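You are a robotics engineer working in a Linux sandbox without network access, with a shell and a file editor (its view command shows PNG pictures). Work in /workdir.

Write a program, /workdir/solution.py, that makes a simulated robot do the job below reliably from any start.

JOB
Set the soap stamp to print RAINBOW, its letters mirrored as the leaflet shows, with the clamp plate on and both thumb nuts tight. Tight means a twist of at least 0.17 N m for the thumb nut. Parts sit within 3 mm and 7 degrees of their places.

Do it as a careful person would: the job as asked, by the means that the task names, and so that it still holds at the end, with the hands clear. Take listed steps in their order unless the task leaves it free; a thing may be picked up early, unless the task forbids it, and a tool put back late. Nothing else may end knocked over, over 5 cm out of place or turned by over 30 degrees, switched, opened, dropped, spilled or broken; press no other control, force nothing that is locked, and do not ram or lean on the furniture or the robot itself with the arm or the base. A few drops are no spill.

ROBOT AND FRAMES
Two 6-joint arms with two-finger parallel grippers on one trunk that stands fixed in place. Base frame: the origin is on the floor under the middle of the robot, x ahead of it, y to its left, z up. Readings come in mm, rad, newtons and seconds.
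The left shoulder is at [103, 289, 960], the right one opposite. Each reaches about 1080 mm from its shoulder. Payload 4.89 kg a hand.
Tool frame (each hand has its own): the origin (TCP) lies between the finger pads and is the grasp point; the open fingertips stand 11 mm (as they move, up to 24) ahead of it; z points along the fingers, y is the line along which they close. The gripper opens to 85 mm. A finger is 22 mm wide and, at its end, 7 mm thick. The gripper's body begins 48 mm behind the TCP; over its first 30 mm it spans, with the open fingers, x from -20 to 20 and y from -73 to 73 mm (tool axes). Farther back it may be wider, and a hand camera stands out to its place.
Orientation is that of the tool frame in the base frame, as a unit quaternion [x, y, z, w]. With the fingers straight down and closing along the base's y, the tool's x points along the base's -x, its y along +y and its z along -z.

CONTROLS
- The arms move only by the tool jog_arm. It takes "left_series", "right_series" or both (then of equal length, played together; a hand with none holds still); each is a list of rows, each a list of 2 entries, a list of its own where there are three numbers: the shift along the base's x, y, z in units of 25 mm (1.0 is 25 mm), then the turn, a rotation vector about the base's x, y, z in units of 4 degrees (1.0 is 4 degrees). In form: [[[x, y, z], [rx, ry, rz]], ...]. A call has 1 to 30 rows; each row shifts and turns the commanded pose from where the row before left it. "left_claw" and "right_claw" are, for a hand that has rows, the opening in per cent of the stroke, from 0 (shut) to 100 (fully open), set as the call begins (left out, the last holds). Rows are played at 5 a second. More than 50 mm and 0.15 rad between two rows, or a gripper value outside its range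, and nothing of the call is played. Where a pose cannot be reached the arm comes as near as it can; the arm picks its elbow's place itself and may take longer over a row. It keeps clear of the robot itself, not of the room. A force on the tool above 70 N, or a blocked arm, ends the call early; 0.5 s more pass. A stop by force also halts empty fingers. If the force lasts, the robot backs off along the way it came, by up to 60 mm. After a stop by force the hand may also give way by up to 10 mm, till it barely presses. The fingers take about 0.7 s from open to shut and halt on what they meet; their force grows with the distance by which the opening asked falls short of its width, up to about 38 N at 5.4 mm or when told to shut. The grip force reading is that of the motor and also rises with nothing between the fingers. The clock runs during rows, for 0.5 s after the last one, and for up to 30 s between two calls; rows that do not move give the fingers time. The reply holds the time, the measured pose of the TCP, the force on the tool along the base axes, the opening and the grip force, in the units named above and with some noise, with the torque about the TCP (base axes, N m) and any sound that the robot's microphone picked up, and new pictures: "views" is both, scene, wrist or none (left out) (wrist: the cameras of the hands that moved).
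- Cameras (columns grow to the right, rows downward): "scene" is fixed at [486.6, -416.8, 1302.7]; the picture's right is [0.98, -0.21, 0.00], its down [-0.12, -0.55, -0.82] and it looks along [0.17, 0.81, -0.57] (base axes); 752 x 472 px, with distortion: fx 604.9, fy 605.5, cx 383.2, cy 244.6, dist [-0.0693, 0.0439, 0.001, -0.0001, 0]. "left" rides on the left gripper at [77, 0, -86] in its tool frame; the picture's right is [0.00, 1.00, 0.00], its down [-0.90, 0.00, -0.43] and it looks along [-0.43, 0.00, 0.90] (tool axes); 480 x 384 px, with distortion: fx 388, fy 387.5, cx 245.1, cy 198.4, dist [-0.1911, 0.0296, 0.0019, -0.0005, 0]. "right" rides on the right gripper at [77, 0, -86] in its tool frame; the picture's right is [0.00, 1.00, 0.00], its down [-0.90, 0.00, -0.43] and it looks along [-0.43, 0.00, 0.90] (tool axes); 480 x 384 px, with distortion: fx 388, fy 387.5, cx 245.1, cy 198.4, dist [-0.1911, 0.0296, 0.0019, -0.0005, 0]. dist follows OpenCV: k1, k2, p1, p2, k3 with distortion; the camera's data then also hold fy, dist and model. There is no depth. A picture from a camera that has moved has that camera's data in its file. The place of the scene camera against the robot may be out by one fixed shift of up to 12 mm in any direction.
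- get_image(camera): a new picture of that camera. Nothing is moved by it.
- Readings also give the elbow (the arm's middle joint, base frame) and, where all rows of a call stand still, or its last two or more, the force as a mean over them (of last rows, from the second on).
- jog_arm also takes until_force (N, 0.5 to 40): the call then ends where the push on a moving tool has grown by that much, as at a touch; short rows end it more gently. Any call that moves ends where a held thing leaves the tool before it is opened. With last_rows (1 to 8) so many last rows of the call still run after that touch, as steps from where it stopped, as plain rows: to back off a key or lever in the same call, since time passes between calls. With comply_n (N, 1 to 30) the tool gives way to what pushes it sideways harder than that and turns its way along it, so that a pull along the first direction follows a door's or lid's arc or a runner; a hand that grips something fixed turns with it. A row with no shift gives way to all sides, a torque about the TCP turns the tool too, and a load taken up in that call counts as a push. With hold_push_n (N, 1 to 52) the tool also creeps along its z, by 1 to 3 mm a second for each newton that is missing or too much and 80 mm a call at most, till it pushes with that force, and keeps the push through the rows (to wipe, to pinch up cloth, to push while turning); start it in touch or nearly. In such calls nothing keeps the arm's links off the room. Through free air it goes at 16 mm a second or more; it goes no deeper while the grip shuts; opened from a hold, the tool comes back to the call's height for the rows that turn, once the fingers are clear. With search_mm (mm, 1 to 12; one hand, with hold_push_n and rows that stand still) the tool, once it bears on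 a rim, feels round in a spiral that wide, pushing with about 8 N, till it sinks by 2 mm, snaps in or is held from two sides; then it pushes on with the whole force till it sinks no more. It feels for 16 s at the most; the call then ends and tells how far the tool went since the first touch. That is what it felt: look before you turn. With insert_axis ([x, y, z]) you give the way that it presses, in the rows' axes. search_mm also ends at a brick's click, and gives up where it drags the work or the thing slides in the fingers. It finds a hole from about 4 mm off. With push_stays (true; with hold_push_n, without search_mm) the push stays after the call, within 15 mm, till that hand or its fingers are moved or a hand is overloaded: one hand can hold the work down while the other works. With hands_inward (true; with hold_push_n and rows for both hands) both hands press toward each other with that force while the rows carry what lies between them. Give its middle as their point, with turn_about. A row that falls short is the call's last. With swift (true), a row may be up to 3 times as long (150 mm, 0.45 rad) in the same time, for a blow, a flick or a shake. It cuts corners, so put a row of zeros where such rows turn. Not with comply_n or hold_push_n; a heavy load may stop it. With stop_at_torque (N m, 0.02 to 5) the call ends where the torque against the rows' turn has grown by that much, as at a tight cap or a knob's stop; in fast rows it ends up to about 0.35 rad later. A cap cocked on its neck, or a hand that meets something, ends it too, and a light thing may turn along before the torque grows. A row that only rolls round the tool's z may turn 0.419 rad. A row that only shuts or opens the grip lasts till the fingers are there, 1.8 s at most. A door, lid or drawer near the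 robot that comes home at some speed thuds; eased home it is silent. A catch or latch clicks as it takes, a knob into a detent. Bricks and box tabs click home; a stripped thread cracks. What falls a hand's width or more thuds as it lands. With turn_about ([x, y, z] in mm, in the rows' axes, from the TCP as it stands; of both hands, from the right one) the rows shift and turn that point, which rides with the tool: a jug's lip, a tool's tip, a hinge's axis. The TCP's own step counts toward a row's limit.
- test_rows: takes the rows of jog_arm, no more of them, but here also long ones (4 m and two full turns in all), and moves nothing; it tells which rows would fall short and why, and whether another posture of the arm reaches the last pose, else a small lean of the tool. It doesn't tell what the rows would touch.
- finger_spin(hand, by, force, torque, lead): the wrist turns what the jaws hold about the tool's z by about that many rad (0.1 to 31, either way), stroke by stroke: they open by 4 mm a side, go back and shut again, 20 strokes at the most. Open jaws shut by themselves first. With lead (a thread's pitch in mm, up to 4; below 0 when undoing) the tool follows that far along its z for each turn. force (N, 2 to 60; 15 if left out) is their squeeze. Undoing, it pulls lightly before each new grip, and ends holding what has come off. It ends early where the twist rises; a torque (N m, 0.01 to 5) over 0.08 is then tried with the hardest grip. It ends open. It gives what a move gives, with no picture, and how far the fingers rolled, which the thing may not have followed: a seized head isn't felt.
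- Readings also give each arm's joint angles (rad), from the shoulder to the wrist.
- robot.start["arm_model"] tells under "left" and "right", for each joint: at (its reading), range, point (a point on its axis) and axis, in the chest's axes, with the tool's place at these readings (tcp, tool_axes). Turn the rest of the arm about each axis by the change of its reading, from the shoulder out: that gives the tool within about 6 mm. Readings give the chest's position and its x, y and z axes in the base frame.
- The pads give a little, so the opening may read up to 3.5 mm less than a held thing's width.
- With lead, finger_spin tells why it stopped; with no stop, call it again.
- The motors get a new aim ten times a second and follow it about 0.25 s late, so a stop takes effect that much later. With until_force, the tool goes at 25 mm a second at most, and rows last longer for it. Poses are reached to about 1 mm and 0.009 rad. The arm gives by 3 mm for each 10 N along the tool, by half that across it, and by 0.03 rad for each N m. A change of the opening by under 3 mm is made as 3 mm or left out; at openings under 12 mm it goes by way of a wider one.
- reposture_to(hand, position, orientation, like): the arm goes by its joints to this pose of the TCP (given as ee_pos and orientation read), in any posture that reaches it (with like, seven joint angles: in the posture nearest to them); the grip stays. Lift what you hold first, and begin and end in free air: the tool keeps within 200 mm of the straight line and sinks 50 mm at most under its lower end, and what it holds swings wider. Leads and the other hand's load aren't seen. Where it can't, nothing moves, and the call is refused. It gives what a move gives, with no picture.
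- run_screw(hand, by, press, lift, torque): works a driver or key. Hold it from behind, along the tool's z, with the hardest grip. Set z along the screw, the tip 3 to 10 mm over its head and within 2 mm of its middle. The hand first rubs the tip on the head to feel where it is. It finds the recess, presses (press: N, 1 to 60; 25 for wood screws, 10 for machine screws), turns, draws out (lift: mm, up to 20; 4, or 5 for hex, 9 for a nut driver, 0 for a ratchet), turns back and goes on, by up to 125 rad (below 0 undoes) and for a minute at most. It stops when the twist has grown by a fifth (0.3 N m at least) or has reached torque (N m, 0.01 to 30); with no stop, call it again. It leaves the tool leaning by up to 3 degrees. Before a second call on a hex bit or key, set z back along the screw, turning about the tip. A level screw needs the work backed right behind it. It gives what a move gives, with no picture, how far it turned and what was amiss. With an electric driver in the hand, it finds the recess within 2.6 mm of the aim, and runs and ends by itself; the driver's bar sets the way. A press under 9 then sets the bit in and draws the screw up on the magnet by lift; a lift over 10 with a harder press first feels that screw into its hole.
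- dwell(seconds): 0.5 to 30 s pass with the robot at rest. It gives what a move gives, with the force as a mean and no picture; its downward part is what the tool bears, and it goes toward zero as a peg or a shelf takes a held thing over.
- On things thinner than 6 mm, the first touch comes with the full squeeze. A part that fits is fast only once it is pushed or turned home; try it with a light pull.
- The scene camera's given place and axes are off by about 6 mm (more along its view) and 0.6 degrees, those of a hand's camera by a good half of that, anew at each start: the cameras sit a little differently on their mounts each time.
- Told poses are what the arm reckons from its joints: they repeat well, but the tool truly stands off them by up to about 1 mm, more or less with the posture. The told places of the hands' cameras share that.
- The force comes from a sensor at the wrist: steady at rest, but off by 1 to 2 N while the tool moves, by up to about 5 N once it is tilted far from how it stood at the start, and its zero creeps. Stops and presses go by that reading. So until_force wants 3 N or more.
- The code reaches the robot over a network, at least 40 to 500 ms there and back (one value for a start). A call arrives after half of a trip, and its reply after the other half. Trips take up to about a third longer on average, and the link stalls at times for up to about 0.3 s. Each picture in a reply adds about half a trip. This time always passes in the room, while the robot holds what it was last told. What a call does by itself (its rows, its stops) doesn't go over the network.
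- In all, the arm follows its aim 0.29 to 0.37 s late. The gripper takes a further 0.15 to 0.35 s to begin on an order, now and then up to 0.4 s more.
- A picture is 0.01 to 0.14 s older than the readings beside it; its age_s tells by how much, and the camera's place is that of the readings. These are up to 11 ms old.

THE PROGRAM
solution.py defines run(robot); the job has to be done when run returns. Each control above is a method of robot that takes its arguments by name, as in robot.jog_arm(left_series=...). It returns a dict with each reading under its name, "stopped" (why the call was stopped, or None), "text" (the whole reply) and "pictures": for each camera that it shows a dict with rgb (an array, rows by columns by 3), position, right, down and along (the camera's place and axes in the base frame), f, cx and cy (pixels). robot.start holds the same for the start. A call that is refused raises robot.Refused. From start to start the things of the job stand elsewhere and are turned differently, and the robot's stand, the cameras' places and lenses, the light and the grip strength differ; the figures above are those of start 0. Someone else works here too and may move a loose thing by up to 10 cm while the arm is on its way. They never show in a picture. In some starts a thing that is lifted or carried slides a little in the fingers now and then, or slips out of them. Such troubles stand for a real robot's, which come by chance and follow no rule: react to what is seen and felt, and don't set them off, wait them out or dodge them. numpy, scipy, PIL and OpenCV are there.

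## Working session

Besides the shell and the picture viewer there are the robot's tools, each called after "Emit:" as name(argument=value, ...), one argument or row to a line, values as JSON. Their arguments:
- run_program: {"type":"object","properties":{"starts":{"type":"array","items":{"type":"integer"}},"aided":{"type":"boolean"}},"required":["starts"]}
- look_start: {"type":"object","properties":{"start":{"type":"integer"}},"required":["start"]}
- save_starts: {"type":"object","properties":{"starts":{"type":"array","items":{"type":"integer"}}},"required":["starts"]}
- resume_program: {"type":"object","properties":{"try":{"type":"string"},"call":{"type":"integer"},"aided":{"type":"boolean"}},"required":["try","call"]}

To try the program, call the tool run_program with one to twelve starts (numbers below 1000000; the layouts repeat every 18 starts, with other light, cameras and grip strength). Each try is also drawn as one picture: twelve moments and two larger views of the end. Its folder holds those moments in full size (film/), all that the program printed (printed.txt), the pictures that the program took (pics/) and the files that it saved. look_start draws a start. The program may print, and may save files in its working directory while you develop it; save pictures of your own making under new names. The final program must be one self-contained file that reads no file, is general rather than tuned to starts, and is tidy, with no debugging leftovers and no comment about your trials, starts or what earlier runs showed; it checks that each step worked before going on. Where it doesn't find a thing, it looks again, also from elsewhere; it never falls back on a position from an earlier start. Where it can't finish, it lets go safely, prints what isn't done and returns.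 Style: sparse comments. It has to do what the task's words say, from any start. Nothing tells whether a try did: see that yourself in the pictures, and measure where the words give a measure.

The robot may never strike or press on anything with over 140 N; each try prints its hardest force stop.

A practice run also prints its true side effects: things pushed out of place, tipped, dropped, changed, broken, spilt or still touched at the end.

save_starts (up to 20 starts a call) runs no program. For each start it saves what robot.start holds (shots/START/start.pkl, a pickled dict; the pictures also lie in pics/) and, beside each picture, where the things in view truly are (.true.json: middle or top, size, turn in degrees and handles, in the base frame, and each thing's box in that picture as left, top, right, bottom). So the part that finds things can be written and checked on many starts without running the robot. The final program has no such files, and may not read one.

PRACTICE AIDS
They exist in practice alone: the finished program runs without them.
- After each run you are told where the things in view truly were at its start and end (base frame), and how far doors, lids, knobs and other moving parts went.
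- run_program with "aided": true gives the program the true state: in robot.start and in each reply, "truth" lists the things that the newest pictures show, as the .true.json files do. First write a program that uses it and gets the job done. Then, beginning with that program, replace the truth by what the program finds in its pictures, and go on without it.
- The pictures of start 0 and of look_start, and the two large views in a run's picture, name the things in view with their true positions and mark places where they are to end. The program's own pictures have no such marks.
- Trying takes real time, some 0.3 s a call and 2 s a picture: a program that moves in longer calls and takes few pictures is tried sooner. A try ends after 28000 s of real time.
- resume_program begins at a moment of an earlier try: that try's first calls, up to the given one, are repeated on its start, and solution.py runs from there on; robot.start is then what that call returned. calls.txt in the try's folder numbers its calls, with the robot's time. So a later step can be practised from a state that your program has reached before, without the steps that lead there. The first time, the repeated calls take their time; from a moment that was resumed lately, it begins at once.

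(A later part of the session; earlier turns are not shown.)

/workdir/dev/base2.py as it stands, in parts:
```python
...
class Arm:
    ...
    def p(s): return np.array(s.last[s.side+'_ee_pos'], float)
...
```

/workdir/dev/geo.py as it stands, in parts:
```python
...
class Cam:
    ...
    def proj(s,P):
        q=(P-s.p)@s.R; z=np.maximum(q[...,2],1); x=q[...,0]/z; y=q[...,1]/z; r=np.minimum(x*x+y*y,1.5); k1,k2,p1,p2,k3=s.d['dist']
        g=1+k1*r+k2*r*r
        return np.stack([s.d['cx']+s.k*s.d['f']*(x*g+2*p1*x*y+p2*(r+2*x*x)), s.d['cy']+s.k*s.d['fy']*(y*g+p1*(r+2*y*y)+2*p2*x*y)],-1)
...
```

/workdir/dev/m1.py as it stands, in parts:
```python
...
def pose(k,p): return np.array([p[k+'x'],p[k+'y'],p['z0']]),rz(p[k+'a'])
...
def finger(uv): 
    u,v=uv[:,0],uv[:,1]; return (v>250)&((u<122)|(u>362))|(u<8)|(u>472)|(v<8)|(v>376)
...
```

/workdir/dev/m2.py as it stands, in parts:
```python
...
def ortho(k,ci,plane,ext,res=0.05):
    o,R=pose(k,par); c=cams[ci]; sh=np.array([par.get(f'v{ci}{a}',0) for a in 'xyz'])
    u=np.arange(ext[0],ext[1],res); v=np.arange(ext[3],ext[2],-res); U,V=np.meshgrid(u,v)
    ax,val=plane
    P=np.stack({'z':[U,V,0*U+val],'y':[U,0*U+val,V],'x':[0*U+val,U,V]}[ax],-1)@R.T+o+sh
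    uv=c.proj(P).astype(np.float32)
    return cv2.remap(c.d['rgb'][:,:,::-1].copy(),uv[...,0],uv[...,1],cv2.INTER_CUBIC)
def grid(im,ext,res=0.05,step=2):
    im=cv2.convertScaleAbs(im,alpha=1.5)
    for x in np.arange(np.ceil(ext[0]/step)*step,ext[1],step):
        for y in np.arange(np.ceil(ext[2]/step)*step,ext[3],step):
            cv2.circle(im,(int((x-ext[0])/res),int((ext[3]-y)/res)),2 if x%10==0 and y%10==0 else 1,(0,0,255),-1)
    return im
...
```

Emit:
resume_program(
  try="008_start0",
  call=189,
)

```text
start 0: the program ran to its end; ended at 546 s after 32 calls; force stops 0; side effects: none; picture: runs/009_start0/film.png
truly, at the start (base frame, mm): stamp holder middle [619.0, 178.0, 758.0], turned -82.0 degrees; w letter block middle [531.0, 442.0, 758.0], turned 104.0 degrees; o letter block middle [729.0, 290.0, 758.0], turned -32.0 degrees; b letter block middle [719.0, 341.0, 758.0], turned -55.0 degrees; n letter block middle [798.0, 347.0, 758.0], turned 70.0 degrees; i letter block middle [591.0, 434.0, 758.0], turned -86.0 degrees; a letter block middle [660.0, 324.0, 758.0], turned 57.0 degrees; r letter block middle [536.0, 153.0, 758.0], turned 180.0 degrees; clamp plate middle [735.0, 136.0, 758.0], turned -95.0 degrees; thumb nut middle [511.0, 291.0, 747.0], turned -178.0 degrees; thumb nut middle [599.0, 498.0, 747.0], turned 111.0 degrees; p letter block middle [543.0, 396.0, 758.0], turned -87.0 degrees; lid middle [767.0, -100.0, 845.0], turned -20.0 degrees; lid middle [818.0, -62.0, 845.0], turned -40.0 degrees; e letter block middle [536.0, 208.0, 758.0], turned -88.0 degrees; purple dye bottle middle [767.0, -100.0, 805.0], turned -20.0 degrees
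truly, at the end (base frame, mm): stamp holder middle [618.0, 179.0, 758.0], turned -82.0 degrees; w letter block middle [612.0, 223.0, 770.0], turned -81.0 degrees; o letter block middle [615.0, 204.0, 770.0], turned -81.0 degrees; b letter block middle [617.0, 189.0, 770.0], turned -81.0 degrees; n letter block middle [619.0, 174.0, 770.0], turned -81.0 degrees; i letter block middle [621.0, 162.0, 770.0], turned -81.0 degrees; a letter block middle [623.0, 149.0, 770.0], turned -81.0 degrees; r letter block middle [625.0, 132.0, 770.0], turned -81.0 degrees; clamp plate middle [619.0, 179.0, 764.0], turned -82.0 degrees; thumb nut middle [605.0, 266.0, 775.0], turned 142.0 degrees; e letter block middle [536.0, 208.0, 758.0], turned -88.0 degrees; p letter block middle [543.0, 396.0, 758.0], turned -87.0 degrees; plate rest middle [735.0, 136.0, 747.0], turned -95.0 degrees; leaflet middle [974.0, 255.0, 873.0], turned -91.0 degrees; lid middle [818.0, -62.0, 845.0], turned -40.0 degrees; red dye bottle middle [818.0, -62.0, 805.0], turned -40.0 degrees
grip t 502.7 pos [606.  265.8 794.9] F [-0.01  0.61  2.04] T [-0.12, -0.03, 0.12] w 23.4 gf 37.3
-1.3 [-0.22, -0.04, 0.17] [-0.27  0.29  1.76] []
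-3.4 [0.01, -0.12, 0.14] [-0.28 -0.06  1.46] []
-5.3 [0.19, -0.07, 0.21] [-0.13 -0.01  1.69] []
-7.3 [0.21, -0.06, 0.24] [ 0.21 -0.06  2.04] []
-9.1 [0.15, 0.03, 0.34] [ 0.13 -0.04  2.22] []
-11.1 [0.25, -0.1, 0.27] [ 0.24 -0.25  2.12] []
-13.3 [-0.21, 0.07, 0.36] [-0.21 -0.31  2.04] []
-14.9 [0.08, -0.04, 0.44] [-0.21 -0.38  2.07] []
-17.0 [0.1, -0.08, 0.3] [0.36 0.16 1.54] []
-19.2 [-0.26, 0.12, 0.28] [-0.35  0.04  1.5 ] []
-21.2 [-0.2, 0.07, 0.36] [ 0.09 -0.21  1.26] []
-23.2 [0.0, -0.11, 0.4] [-0.38 -0.16  1.37] []
-25.4 [-0.01, -0.06, 0.39] [-0.27  0.12  1.42] []
-27.2 [-0.05, -0.03, 0.32] [-0.06  0.04  1.25] []
-29.4 [-0.31, 0.07, 0.26] [-0.9  -2.7   1.45] []
-31.2 [-0.05, -0.05, 0.22] [-0.65 -0.49  1.25] []
-33.5 [-0.18, 0.09, 0.23] [-0.77 -3.02  1.49] []
-35.2 [-0.2, -0.06, 0.22] [-1.02 -2.59  1.61] []
-37.5 [-0.19, -0.07, 0.27] [-0.68 -0.04  1.29] []
-39.2 [-0.33, 0.1, 0.16] [-0.99 -2.47  1.39] []
-41.6 [-0.21, 0.1, 0.12] [-0.43 -0.4   1.59] []
-43.4 [0.09, -0.08, 0.1] [-1.02 -2.49  1.44] []
-45.5 [0.13, -0.09, 0.02] [-0.46 -0.06  1.23] []
-47.6 [0.16, -0.12, 0.02] [-0.27 -0.1   1.58] []
-49.5 [-0.25, 0.12, -0.01] [-1.28 -2.35  1.43] []
-51.7 [-0.12, 0.03, -0.05] [-2.49 -0.34  1.34] []
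```

```bash
cd /workdir
cat > dev/m4.py <<'E'
import sys; sys.path.insert(0,'dev')
from m2 import *
out=[];G={}
for k in 'WOBNIARPE':
    o,R=pose(k,par); acc=[];ws=[]
    for ci,c in enumerate(cams):
        P=o+[0,0,35]; d=P-c.p; D=np.linalg.norm(d); uv=c.proj(P[None]); q=d@c.R
        if D>270 or -d[2]/D<.7 or finger(uv)[0] or finger(uv+[20,20])[0] or finger(uv+[-20,20])[0] or finger(uv-20)[0] or np.hypot(q[0],q[1])>.7*q[2]: continue
        im=ortho(k,ci,('z',35.3),(-11,11,-11,11),.05).astype(np.float32)
        acc.append(im); ws.append((D,np.degrees(np.arccos(-d[2]/D))))
    ws=np.array(ws); w=np.exp(-ws[:,1]/10)/ws[:,0]**2
    im=np.tensordot(w/w.sum(),np.array(acc),1)
    print(k,len(acc),np.round(ws[np.argmax(w)]))
    g=cv2.GaussianBlur(im[...,1],(0,0),2); p=cv2.GaussianBlur((im[...,0]+im[...,2])/2-im[...,1],(0,0),2)
    lo,hi=np.percentile(p,8),np.percentile(p[p>0],85)
    m=(p>(lo+hi)/2).astype(np.uint8)
    cs,_=cv2.findContours(m,cv2.RETR_CCOMP,cv2.CHAIN_APPROX_NONE)
    cs=[cv2.approxPolyDP(c,5,True)[:,0] for c in cs if cv2.contourArea(c)>300]
    G[k]=[np.c_[c[:,0]*.05-11,11-c[:,1]*.05].round(1).tolist() for c in cs]
    v=grid(im.astype(np.uint8),(-11,11,-11,11),.05,1); cv2.polylines(v,cs,True,(0,255,0)); out.append(v)
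out.append(out[0]*0)
cv2.imwrite('view/a.png',cv2.resize(np.vstack([np.hstack(out[:5]),np.hstack(out[5:])]),None,fx=.88,fy=.88,interpolation=cv2.INTER_AREA))
for k,v in G.items(): print(k,v)
E
python3 dev/m4.py
```

```text
W 3 [146.  20.]
O 4 [142.  14.]
B 4 [141.  14.]
N 2 [141.  15.]
I 4 [142.  14.]
A 2 [169.   7.]
R 9 [186.   5.]
P 5 [175.   2.]
E 7 [178.  10.]
W [[[-8.4, 6.7], [-8.5, 5.8], [-6.1, -0.7], [-5.5, -3.6], [-4.2, -6.3], [-3.6, -6.9], [-2.9, -6.4], [-0.5, 0.0], [0.2, 0.6], [1.0, 0.0], [3.1, -6.0], [4.0, -7.0], [4.6, -6.7], [7.9, 2.1], [8.2, 3.8], [8.8, 4.8], [8.9, 6.8], [7.2, 7.2], [6.5, 6.4], [5.5, 4.4], [5.2, 2.3], [4.4, 1.5], [4.2, 0.8], [3.2, 2.0], [1.3, 6.7], [0.8, 7.2], [-0.6, 7.1], [-1.2, 6.4], [-2.9, 1.5], [-3.4, 1.0], [-4.2, 1.5], [-5.8, 5.8], [-6.6, 6.8], [-7.4, 7.2]]]
O [[[-1.2, 7.3], [-4.0, 6.2], [-6.1, 3.7], [-7.0, 1.6], [-6.8, -2.0], [-5.2, -4.9], [-3.0, -6.6], [0.1, -7.0], [3.5, -6.3], [5.4, -4.8], [7.5, -0.5], [6.3, 3.6], [4.8, 5.5], [2.1, 7.1]], [[-1.8, 4.2], [1.8, 4.4], [3.3, 3.4], [4.2, 1.5], [4.1, -2.0], [1.6, -4.4], [-1.8, -4.0], [-3.8, -2.1], [-4.2, 1.0], [-3.1, 3.4]]]
B [[[4.8, 7.0], [3.3, 7.5], [-1.2, 7.2], [-2.7, 6.2], [-3.6, 5.0], [-4.1, 2.7], [-3.4, 0.7], [-5.1, -1.9], [-5.2, -4.2], [-4.4, -5.6], [-3.0, -6.7], [0.8, -7.4], [4.8, -7.0], [5.2, 5.4]], [[2.2, -2.3], [2.0, -3.9], [1.5, -4.4], [-1.1, -4.2], [-2.2, -3.4], [-1.8, -2.1], [-0.9, -1.6], [1.5, -1.2]], [[0.2, 4.4], [2.1, 4.1], [1.8, 2.1], [0.8, 1.8], [-0.3, 2.3], [-0.6, 3.1]]]
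N [[[-5.6, 6.8], [-5.9, 0.4], [-5.6, -6.9], [-4.1, -7.2], [-3.4, -6.8], [0.4, -1.9], [3.1, 0.7], [3.8, -0.1], [4.2, -6.7], [5.2, -7.3], [6.3, -6.8], [6.6, 4.4], [6.4, 6.4], [5.9, 7.2], [4.8, 7.2], [4.0, 6.7], [3.8, 6.0], [2.7, 5.5], [0.9, 2.8], [-2.7, -1.1], [-3.4, -0.4], [-3.4, 6.0], [-4.2, 7.2]]]
I [[[-1.1, 7.2], [-1.5, 6.8], [-1.7, 2.4], [-1.4, 1.1], [-1.4, -6.2], [-0.7, -7.1], [0.7, -7.2], [1.2, -6.7], [1.0, 6.8], [0.7, 7.2]]]
A [[[-0.3, 7.2], [-1.2, 5.8], [-5.6, -4.3], [-6.0, -6.8], [-4.6, -7.0], [-3.9, -6.7], [-2.4, -3.9], [-1.7, -3.2], [1.4, -3.1], [2.6, -3.7], [4.3, -7.0], [5.9, -7.1], [6.2, -6.2], [5.8, -4.4], [1.6, 6.4], [0.7, 7.2]]]
R [[[5.2, 7.2], [0.5, 7.1], [-0.8, 6.4], [-2.0, 5.2], [-2.5, 2.5], [-1.4, -0.1], [-1.5, -1.0], [-4.6, -5.9], [-4.6, -7.0], [-3.1, -7.2], [-2.0, -6.8], [0.8, -2.8], [2.5, -1.8], [2.9, -2.7], [3.2, -6.7], [4.4, -7.4], [5.4, -7.0], [5.8, -5.8], [5.7, 6.1]], [[1.6, 4.3], [2.4, 4.2], [2.8, 3.4], [2.7, 2.3], [2.1, 1.8], [1.0, 2.1], [0.5, 2.8], [0.7, 3.8]]]
P [[[-1.9, 6.7], [-3.6, 5.6], [-4.5, 4.1], [-4.3, 1.2], [-3.6, 0.2], [-2.2, -0.8], [1.5, -1.7], [2.1, -2.4], [2.5, -6.7], [3.2, -7.2], [4.6, -7.0], [5.0, -5.9], [5.0, 2.8], [4.6, 6.6], [2.7, 7.2]], [[1.4, 4.4], [1.7, 2.9], [1.4, 1.8], [0.1, 1.4], [-0.9, 1.8], [-1.3, 3.1], [-0.8, 4.1]]]
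E [[[-3.8, 7.0], [-4.2, 6.4], [-4.0, 5.1], [-1.5, 4.6], [0.5, 4.6], [1.1, 4.1], [1.4, 3.0], [1.2, 2.2], [0.3, 1.7], [-3.3, 1.2], [-3.9, 0.2], [-3.8, -0.6], [-3.1, -1.2], [0.7, -1.4], [1.4, -2.2], [1.4, -3.8], [0.6, -4.6], [-3.8, -4.9], [-4.2, -5.7], [-4.1, -6.8], [-3.4, -7.2], [2.8, -7.2], [3.9, -6.8], [4.3, -5.7], [4.4, 0.8], [4.1, 6.6], [3.5, 7.1]]]
```

View /workdir/view/a.png

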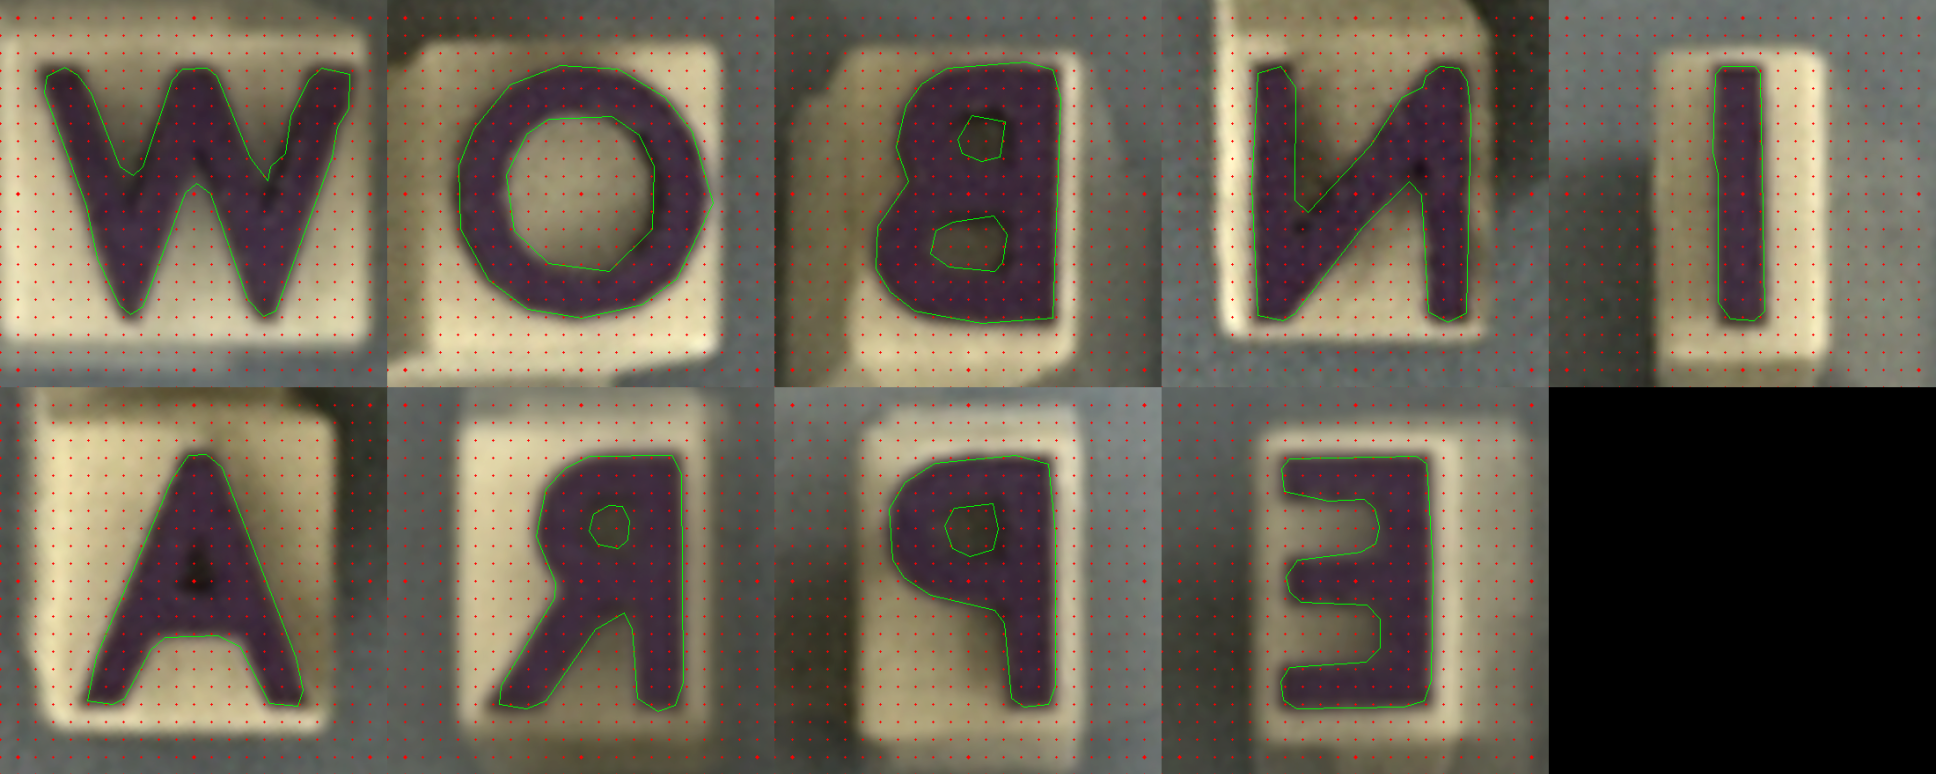

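```bash
cd /workdir; ls; ls dev runs; cat dev/geo.py; cat dev/base2.py
```

```text
dev
pics
runs
shots
solution.py
start0
tools_montage.py
view
dev:
base.py
base2.py
e1.py
e2.py
e3.py
e4.py
e5.py
e6.py
e7.py
geo.py
k1.py
log004.pkl
m1.py
m2.py
m3.py
m4.py
par.pkl

runs:
002_start1
003_start0
004_start0
005_start0
006_start0
007_start0
008_start0
009_start0
import numpy as np, cv2, json, glob, pickle
from scipy.spatial.transform import Rotation as Rot
from scipy.optimize import least_squares
from scipy.ndimage import map_coordinates
def rz(a): return Rot.from_euler('z', a, degrees=True).as_matrix()
def load(f):
    d=json.load(open(f[:-4]+'.json')); d['rgb']=cv2.imread(f)[:,:,::-1].copy(); d['file']=f; return d
class Cam:
    def __init__(s,d,c=np.zeros(6)):
        s.d=d; A=np.array([d['right'],d['down'],d['along']]).T
        u,_,vt=np.linalg.svd(A); s.R0=u@vt; s.p0=np.array(d['position'],float); s.set(c)
        s.img=d['rgb'].astype(np.float32)
    def set(s,c):
        s.p=s.p0+s.R0@c[:3]; s.R=s.R0@Rot.from_rotvec(np.radians(c[3:6])).as_matrix(); s.k=1+(c[6]/100 if len(c)>6 else 0)
    def proj(s,P):
        q=(P-s.p)@s.R; z=np.maximum(q[...,2],1); x=q[...,0]/z; y=q[...,1]/z; r=np.minimum(x*x+y*y,1.5); k1,k2,p1,p2,k3=s.d['dist']
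        g=1+k1*r+k2*r*r
        return np.stack([s.d['cx']+s.k*s.d['f']*(x*g+2*p1*x*y+p2*(r+2*x*x)), s.d['cy']+s.k*s.d['fy']*(y*g+p1*(r+2*y*y)+2*p2*x*y)],-1)
    def samp(s,uv):
        return np.stack([map_coordinates(s.img[:,:,k],[uv[...,1],uv[...,0]],order=1,mode='nearest') for k in range(3)],-1)
def rect(a,b,z,x0=0,y0=0):
    c=[(x0-a,y0-b,z),(x0+a,y0-b,z),(x0+a,y0+b,z),(x0-a,y0+b,z)]
    return [(c[i],c[(i+1)%4]) for i in range(4)]
def hit(P,C,lo,hi):
    d=C-P; d=np.where(abs(d)<1e-9,1e-9,d); t1=(lo-P)/d; t2=(hi-P)/d
    a=np.minimum(t1,t2).max(-1); b=np.maximum(t1,t2).min(-1)
    return (a<b)&(b>0)&(a<1)
import numpy as np, cv2, json, pickle
from scipy.spatial.transform import Rotation as Rot
np.set_printoptions(precision=2, suppress=True, linewidth=200)
DOWN = np.diag([-1.0, 1.0, -1.0])
def rz(a): return Rot.from_euler('z', a, degrees=True).as_matrix()
def ry(a): return Rot.from_euler('y', a, degrees=True).as_matrix()
def rx(a): return Rot.from_euler('x', a, degrees=True).as_matrix()
def rv(R): return np.degrees(Rot.from_matrix(R).as_rotvec())
def mat(v): return Rot.from_rotvec(np.radians(v)).as_matrix()
Z=[[0,0,0],[0,0,0]]
def row(d,r=(0,0,0)): return [[float(x)/25 for x in d],[float(x)/4 for x in r]]
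class Arm:
    def __init__(s, robot, side):
        s.robot, s.side, s.last = robot, side, robot.start
    @property
    def p(s): return np.array(s.last[s.side+'_ee_pos'], float)
    @property
    def R(s): return Rot.from_quat(s.last[s.side+'_orientation']).as_matrix()
    @property
    def F(s): return np.array(s.last.get(s.side+'_mean force', s.last[s.side+'_contact_force']), float)
    def jog(s, rows, claw=None, **kw):
        a = {s.side+'_series': rows}
        if claw is not None: a[s.side+'_claw'] = float(claw)/85*100
        s.last = s.robot.jog_arm(**a, **kw)
        if s.last['stopped'] and 'as was asked' not in s.last['stopped']: print('STOP', s.last['stopped'])
        return s.last
    def by(s, d, r=(0,0,0), step=30, turn=7.5, hold=1, **kw):
        d=np.array(d,float); r=np.array(r,float)
        n = max(1, int(np.ceil(max(np.linalg.norm(d)/step, np.linalg.norm(r)/turn))))
        return s.jog([row(d/n,r/n)]*n+[Z]*hold, **kw)
    def go(s, p, R=None, **kw):
        return s.by(np.array(p)-s.p, (0,0,0) if R is None else rv(R@s.R.T), **kw)
    def yaw(s): 
        y=s.R[:,1]; return np.degrees(np.arctan2(-y[0],y[1]))
    def travel(s,p,yaw,**kw):
        d=yaw-s.yaw()
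        if abs(d)>120: s.go((s.p+p)/2, rz(s.yaw()+d/2)@DOWN)
        return s.go(p,rz(yaw)@DOWN,**kw)
    def fine(s, P, R, local, tol=.2, axis=None, n=5, tilt=True):
        """bring tool point local to P"""
        for k in range(n):
            e=P-(s.p+s.R@local); r=rv(R@s.R.T)
            if axis is not None and abs(e@axis)<tol and np.linalg.norm(e[:2])<.8 and abs(e[2])<.7 and abs(r[2])<.5: break
            if axis is None and np.linalg.norm(e[:2])<tol and abs(e[2])<.7 and abs(r[2])<.3: break
            best=None
            for a in ((-1,-.5,0,.5,1) if tilt else (0,)):
              for b in ((-1,-.5,0,.5,1) if tilt else (0,)):
                q=np.round(r*2)/2+[a,b,0]; e2=P-(s.p+mat(q)@s.R@local); d=np.round(e2); rest=(e2-d)[:2]
                c=(np.sum(rest**2) if axis is None else (rest@axis[:2])**2+.1*np.sum(rest**2))+.06*np.sum((q-r)[:2]**2)
                if best is None or c<best[0]: best=(c,d,q)
            _,d,q=best
            s.jog([row(d+[0,0,3],q),Z,row([0,0,-3]),Z])
        print('  fine',k,'err',P-(s.p+s.R@local),rv(R@s.R.T))
    def show(s, tag=''):
        l = s.last; k = s.side
        print(tag, 't', l['time_s'], 'pos', s.p, 'F', s.F, 'T', l[k+'_torque'], 'w', l[k+'_grip_width'], 'gf', l[k+'_gripper_force'])
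    def extra(s):
        print('   |',' / '.join(x for x in s.last['text'].split('\n') if not x.startswith(('left_','right_','chest','time_s','left joints','right joints'))))
```

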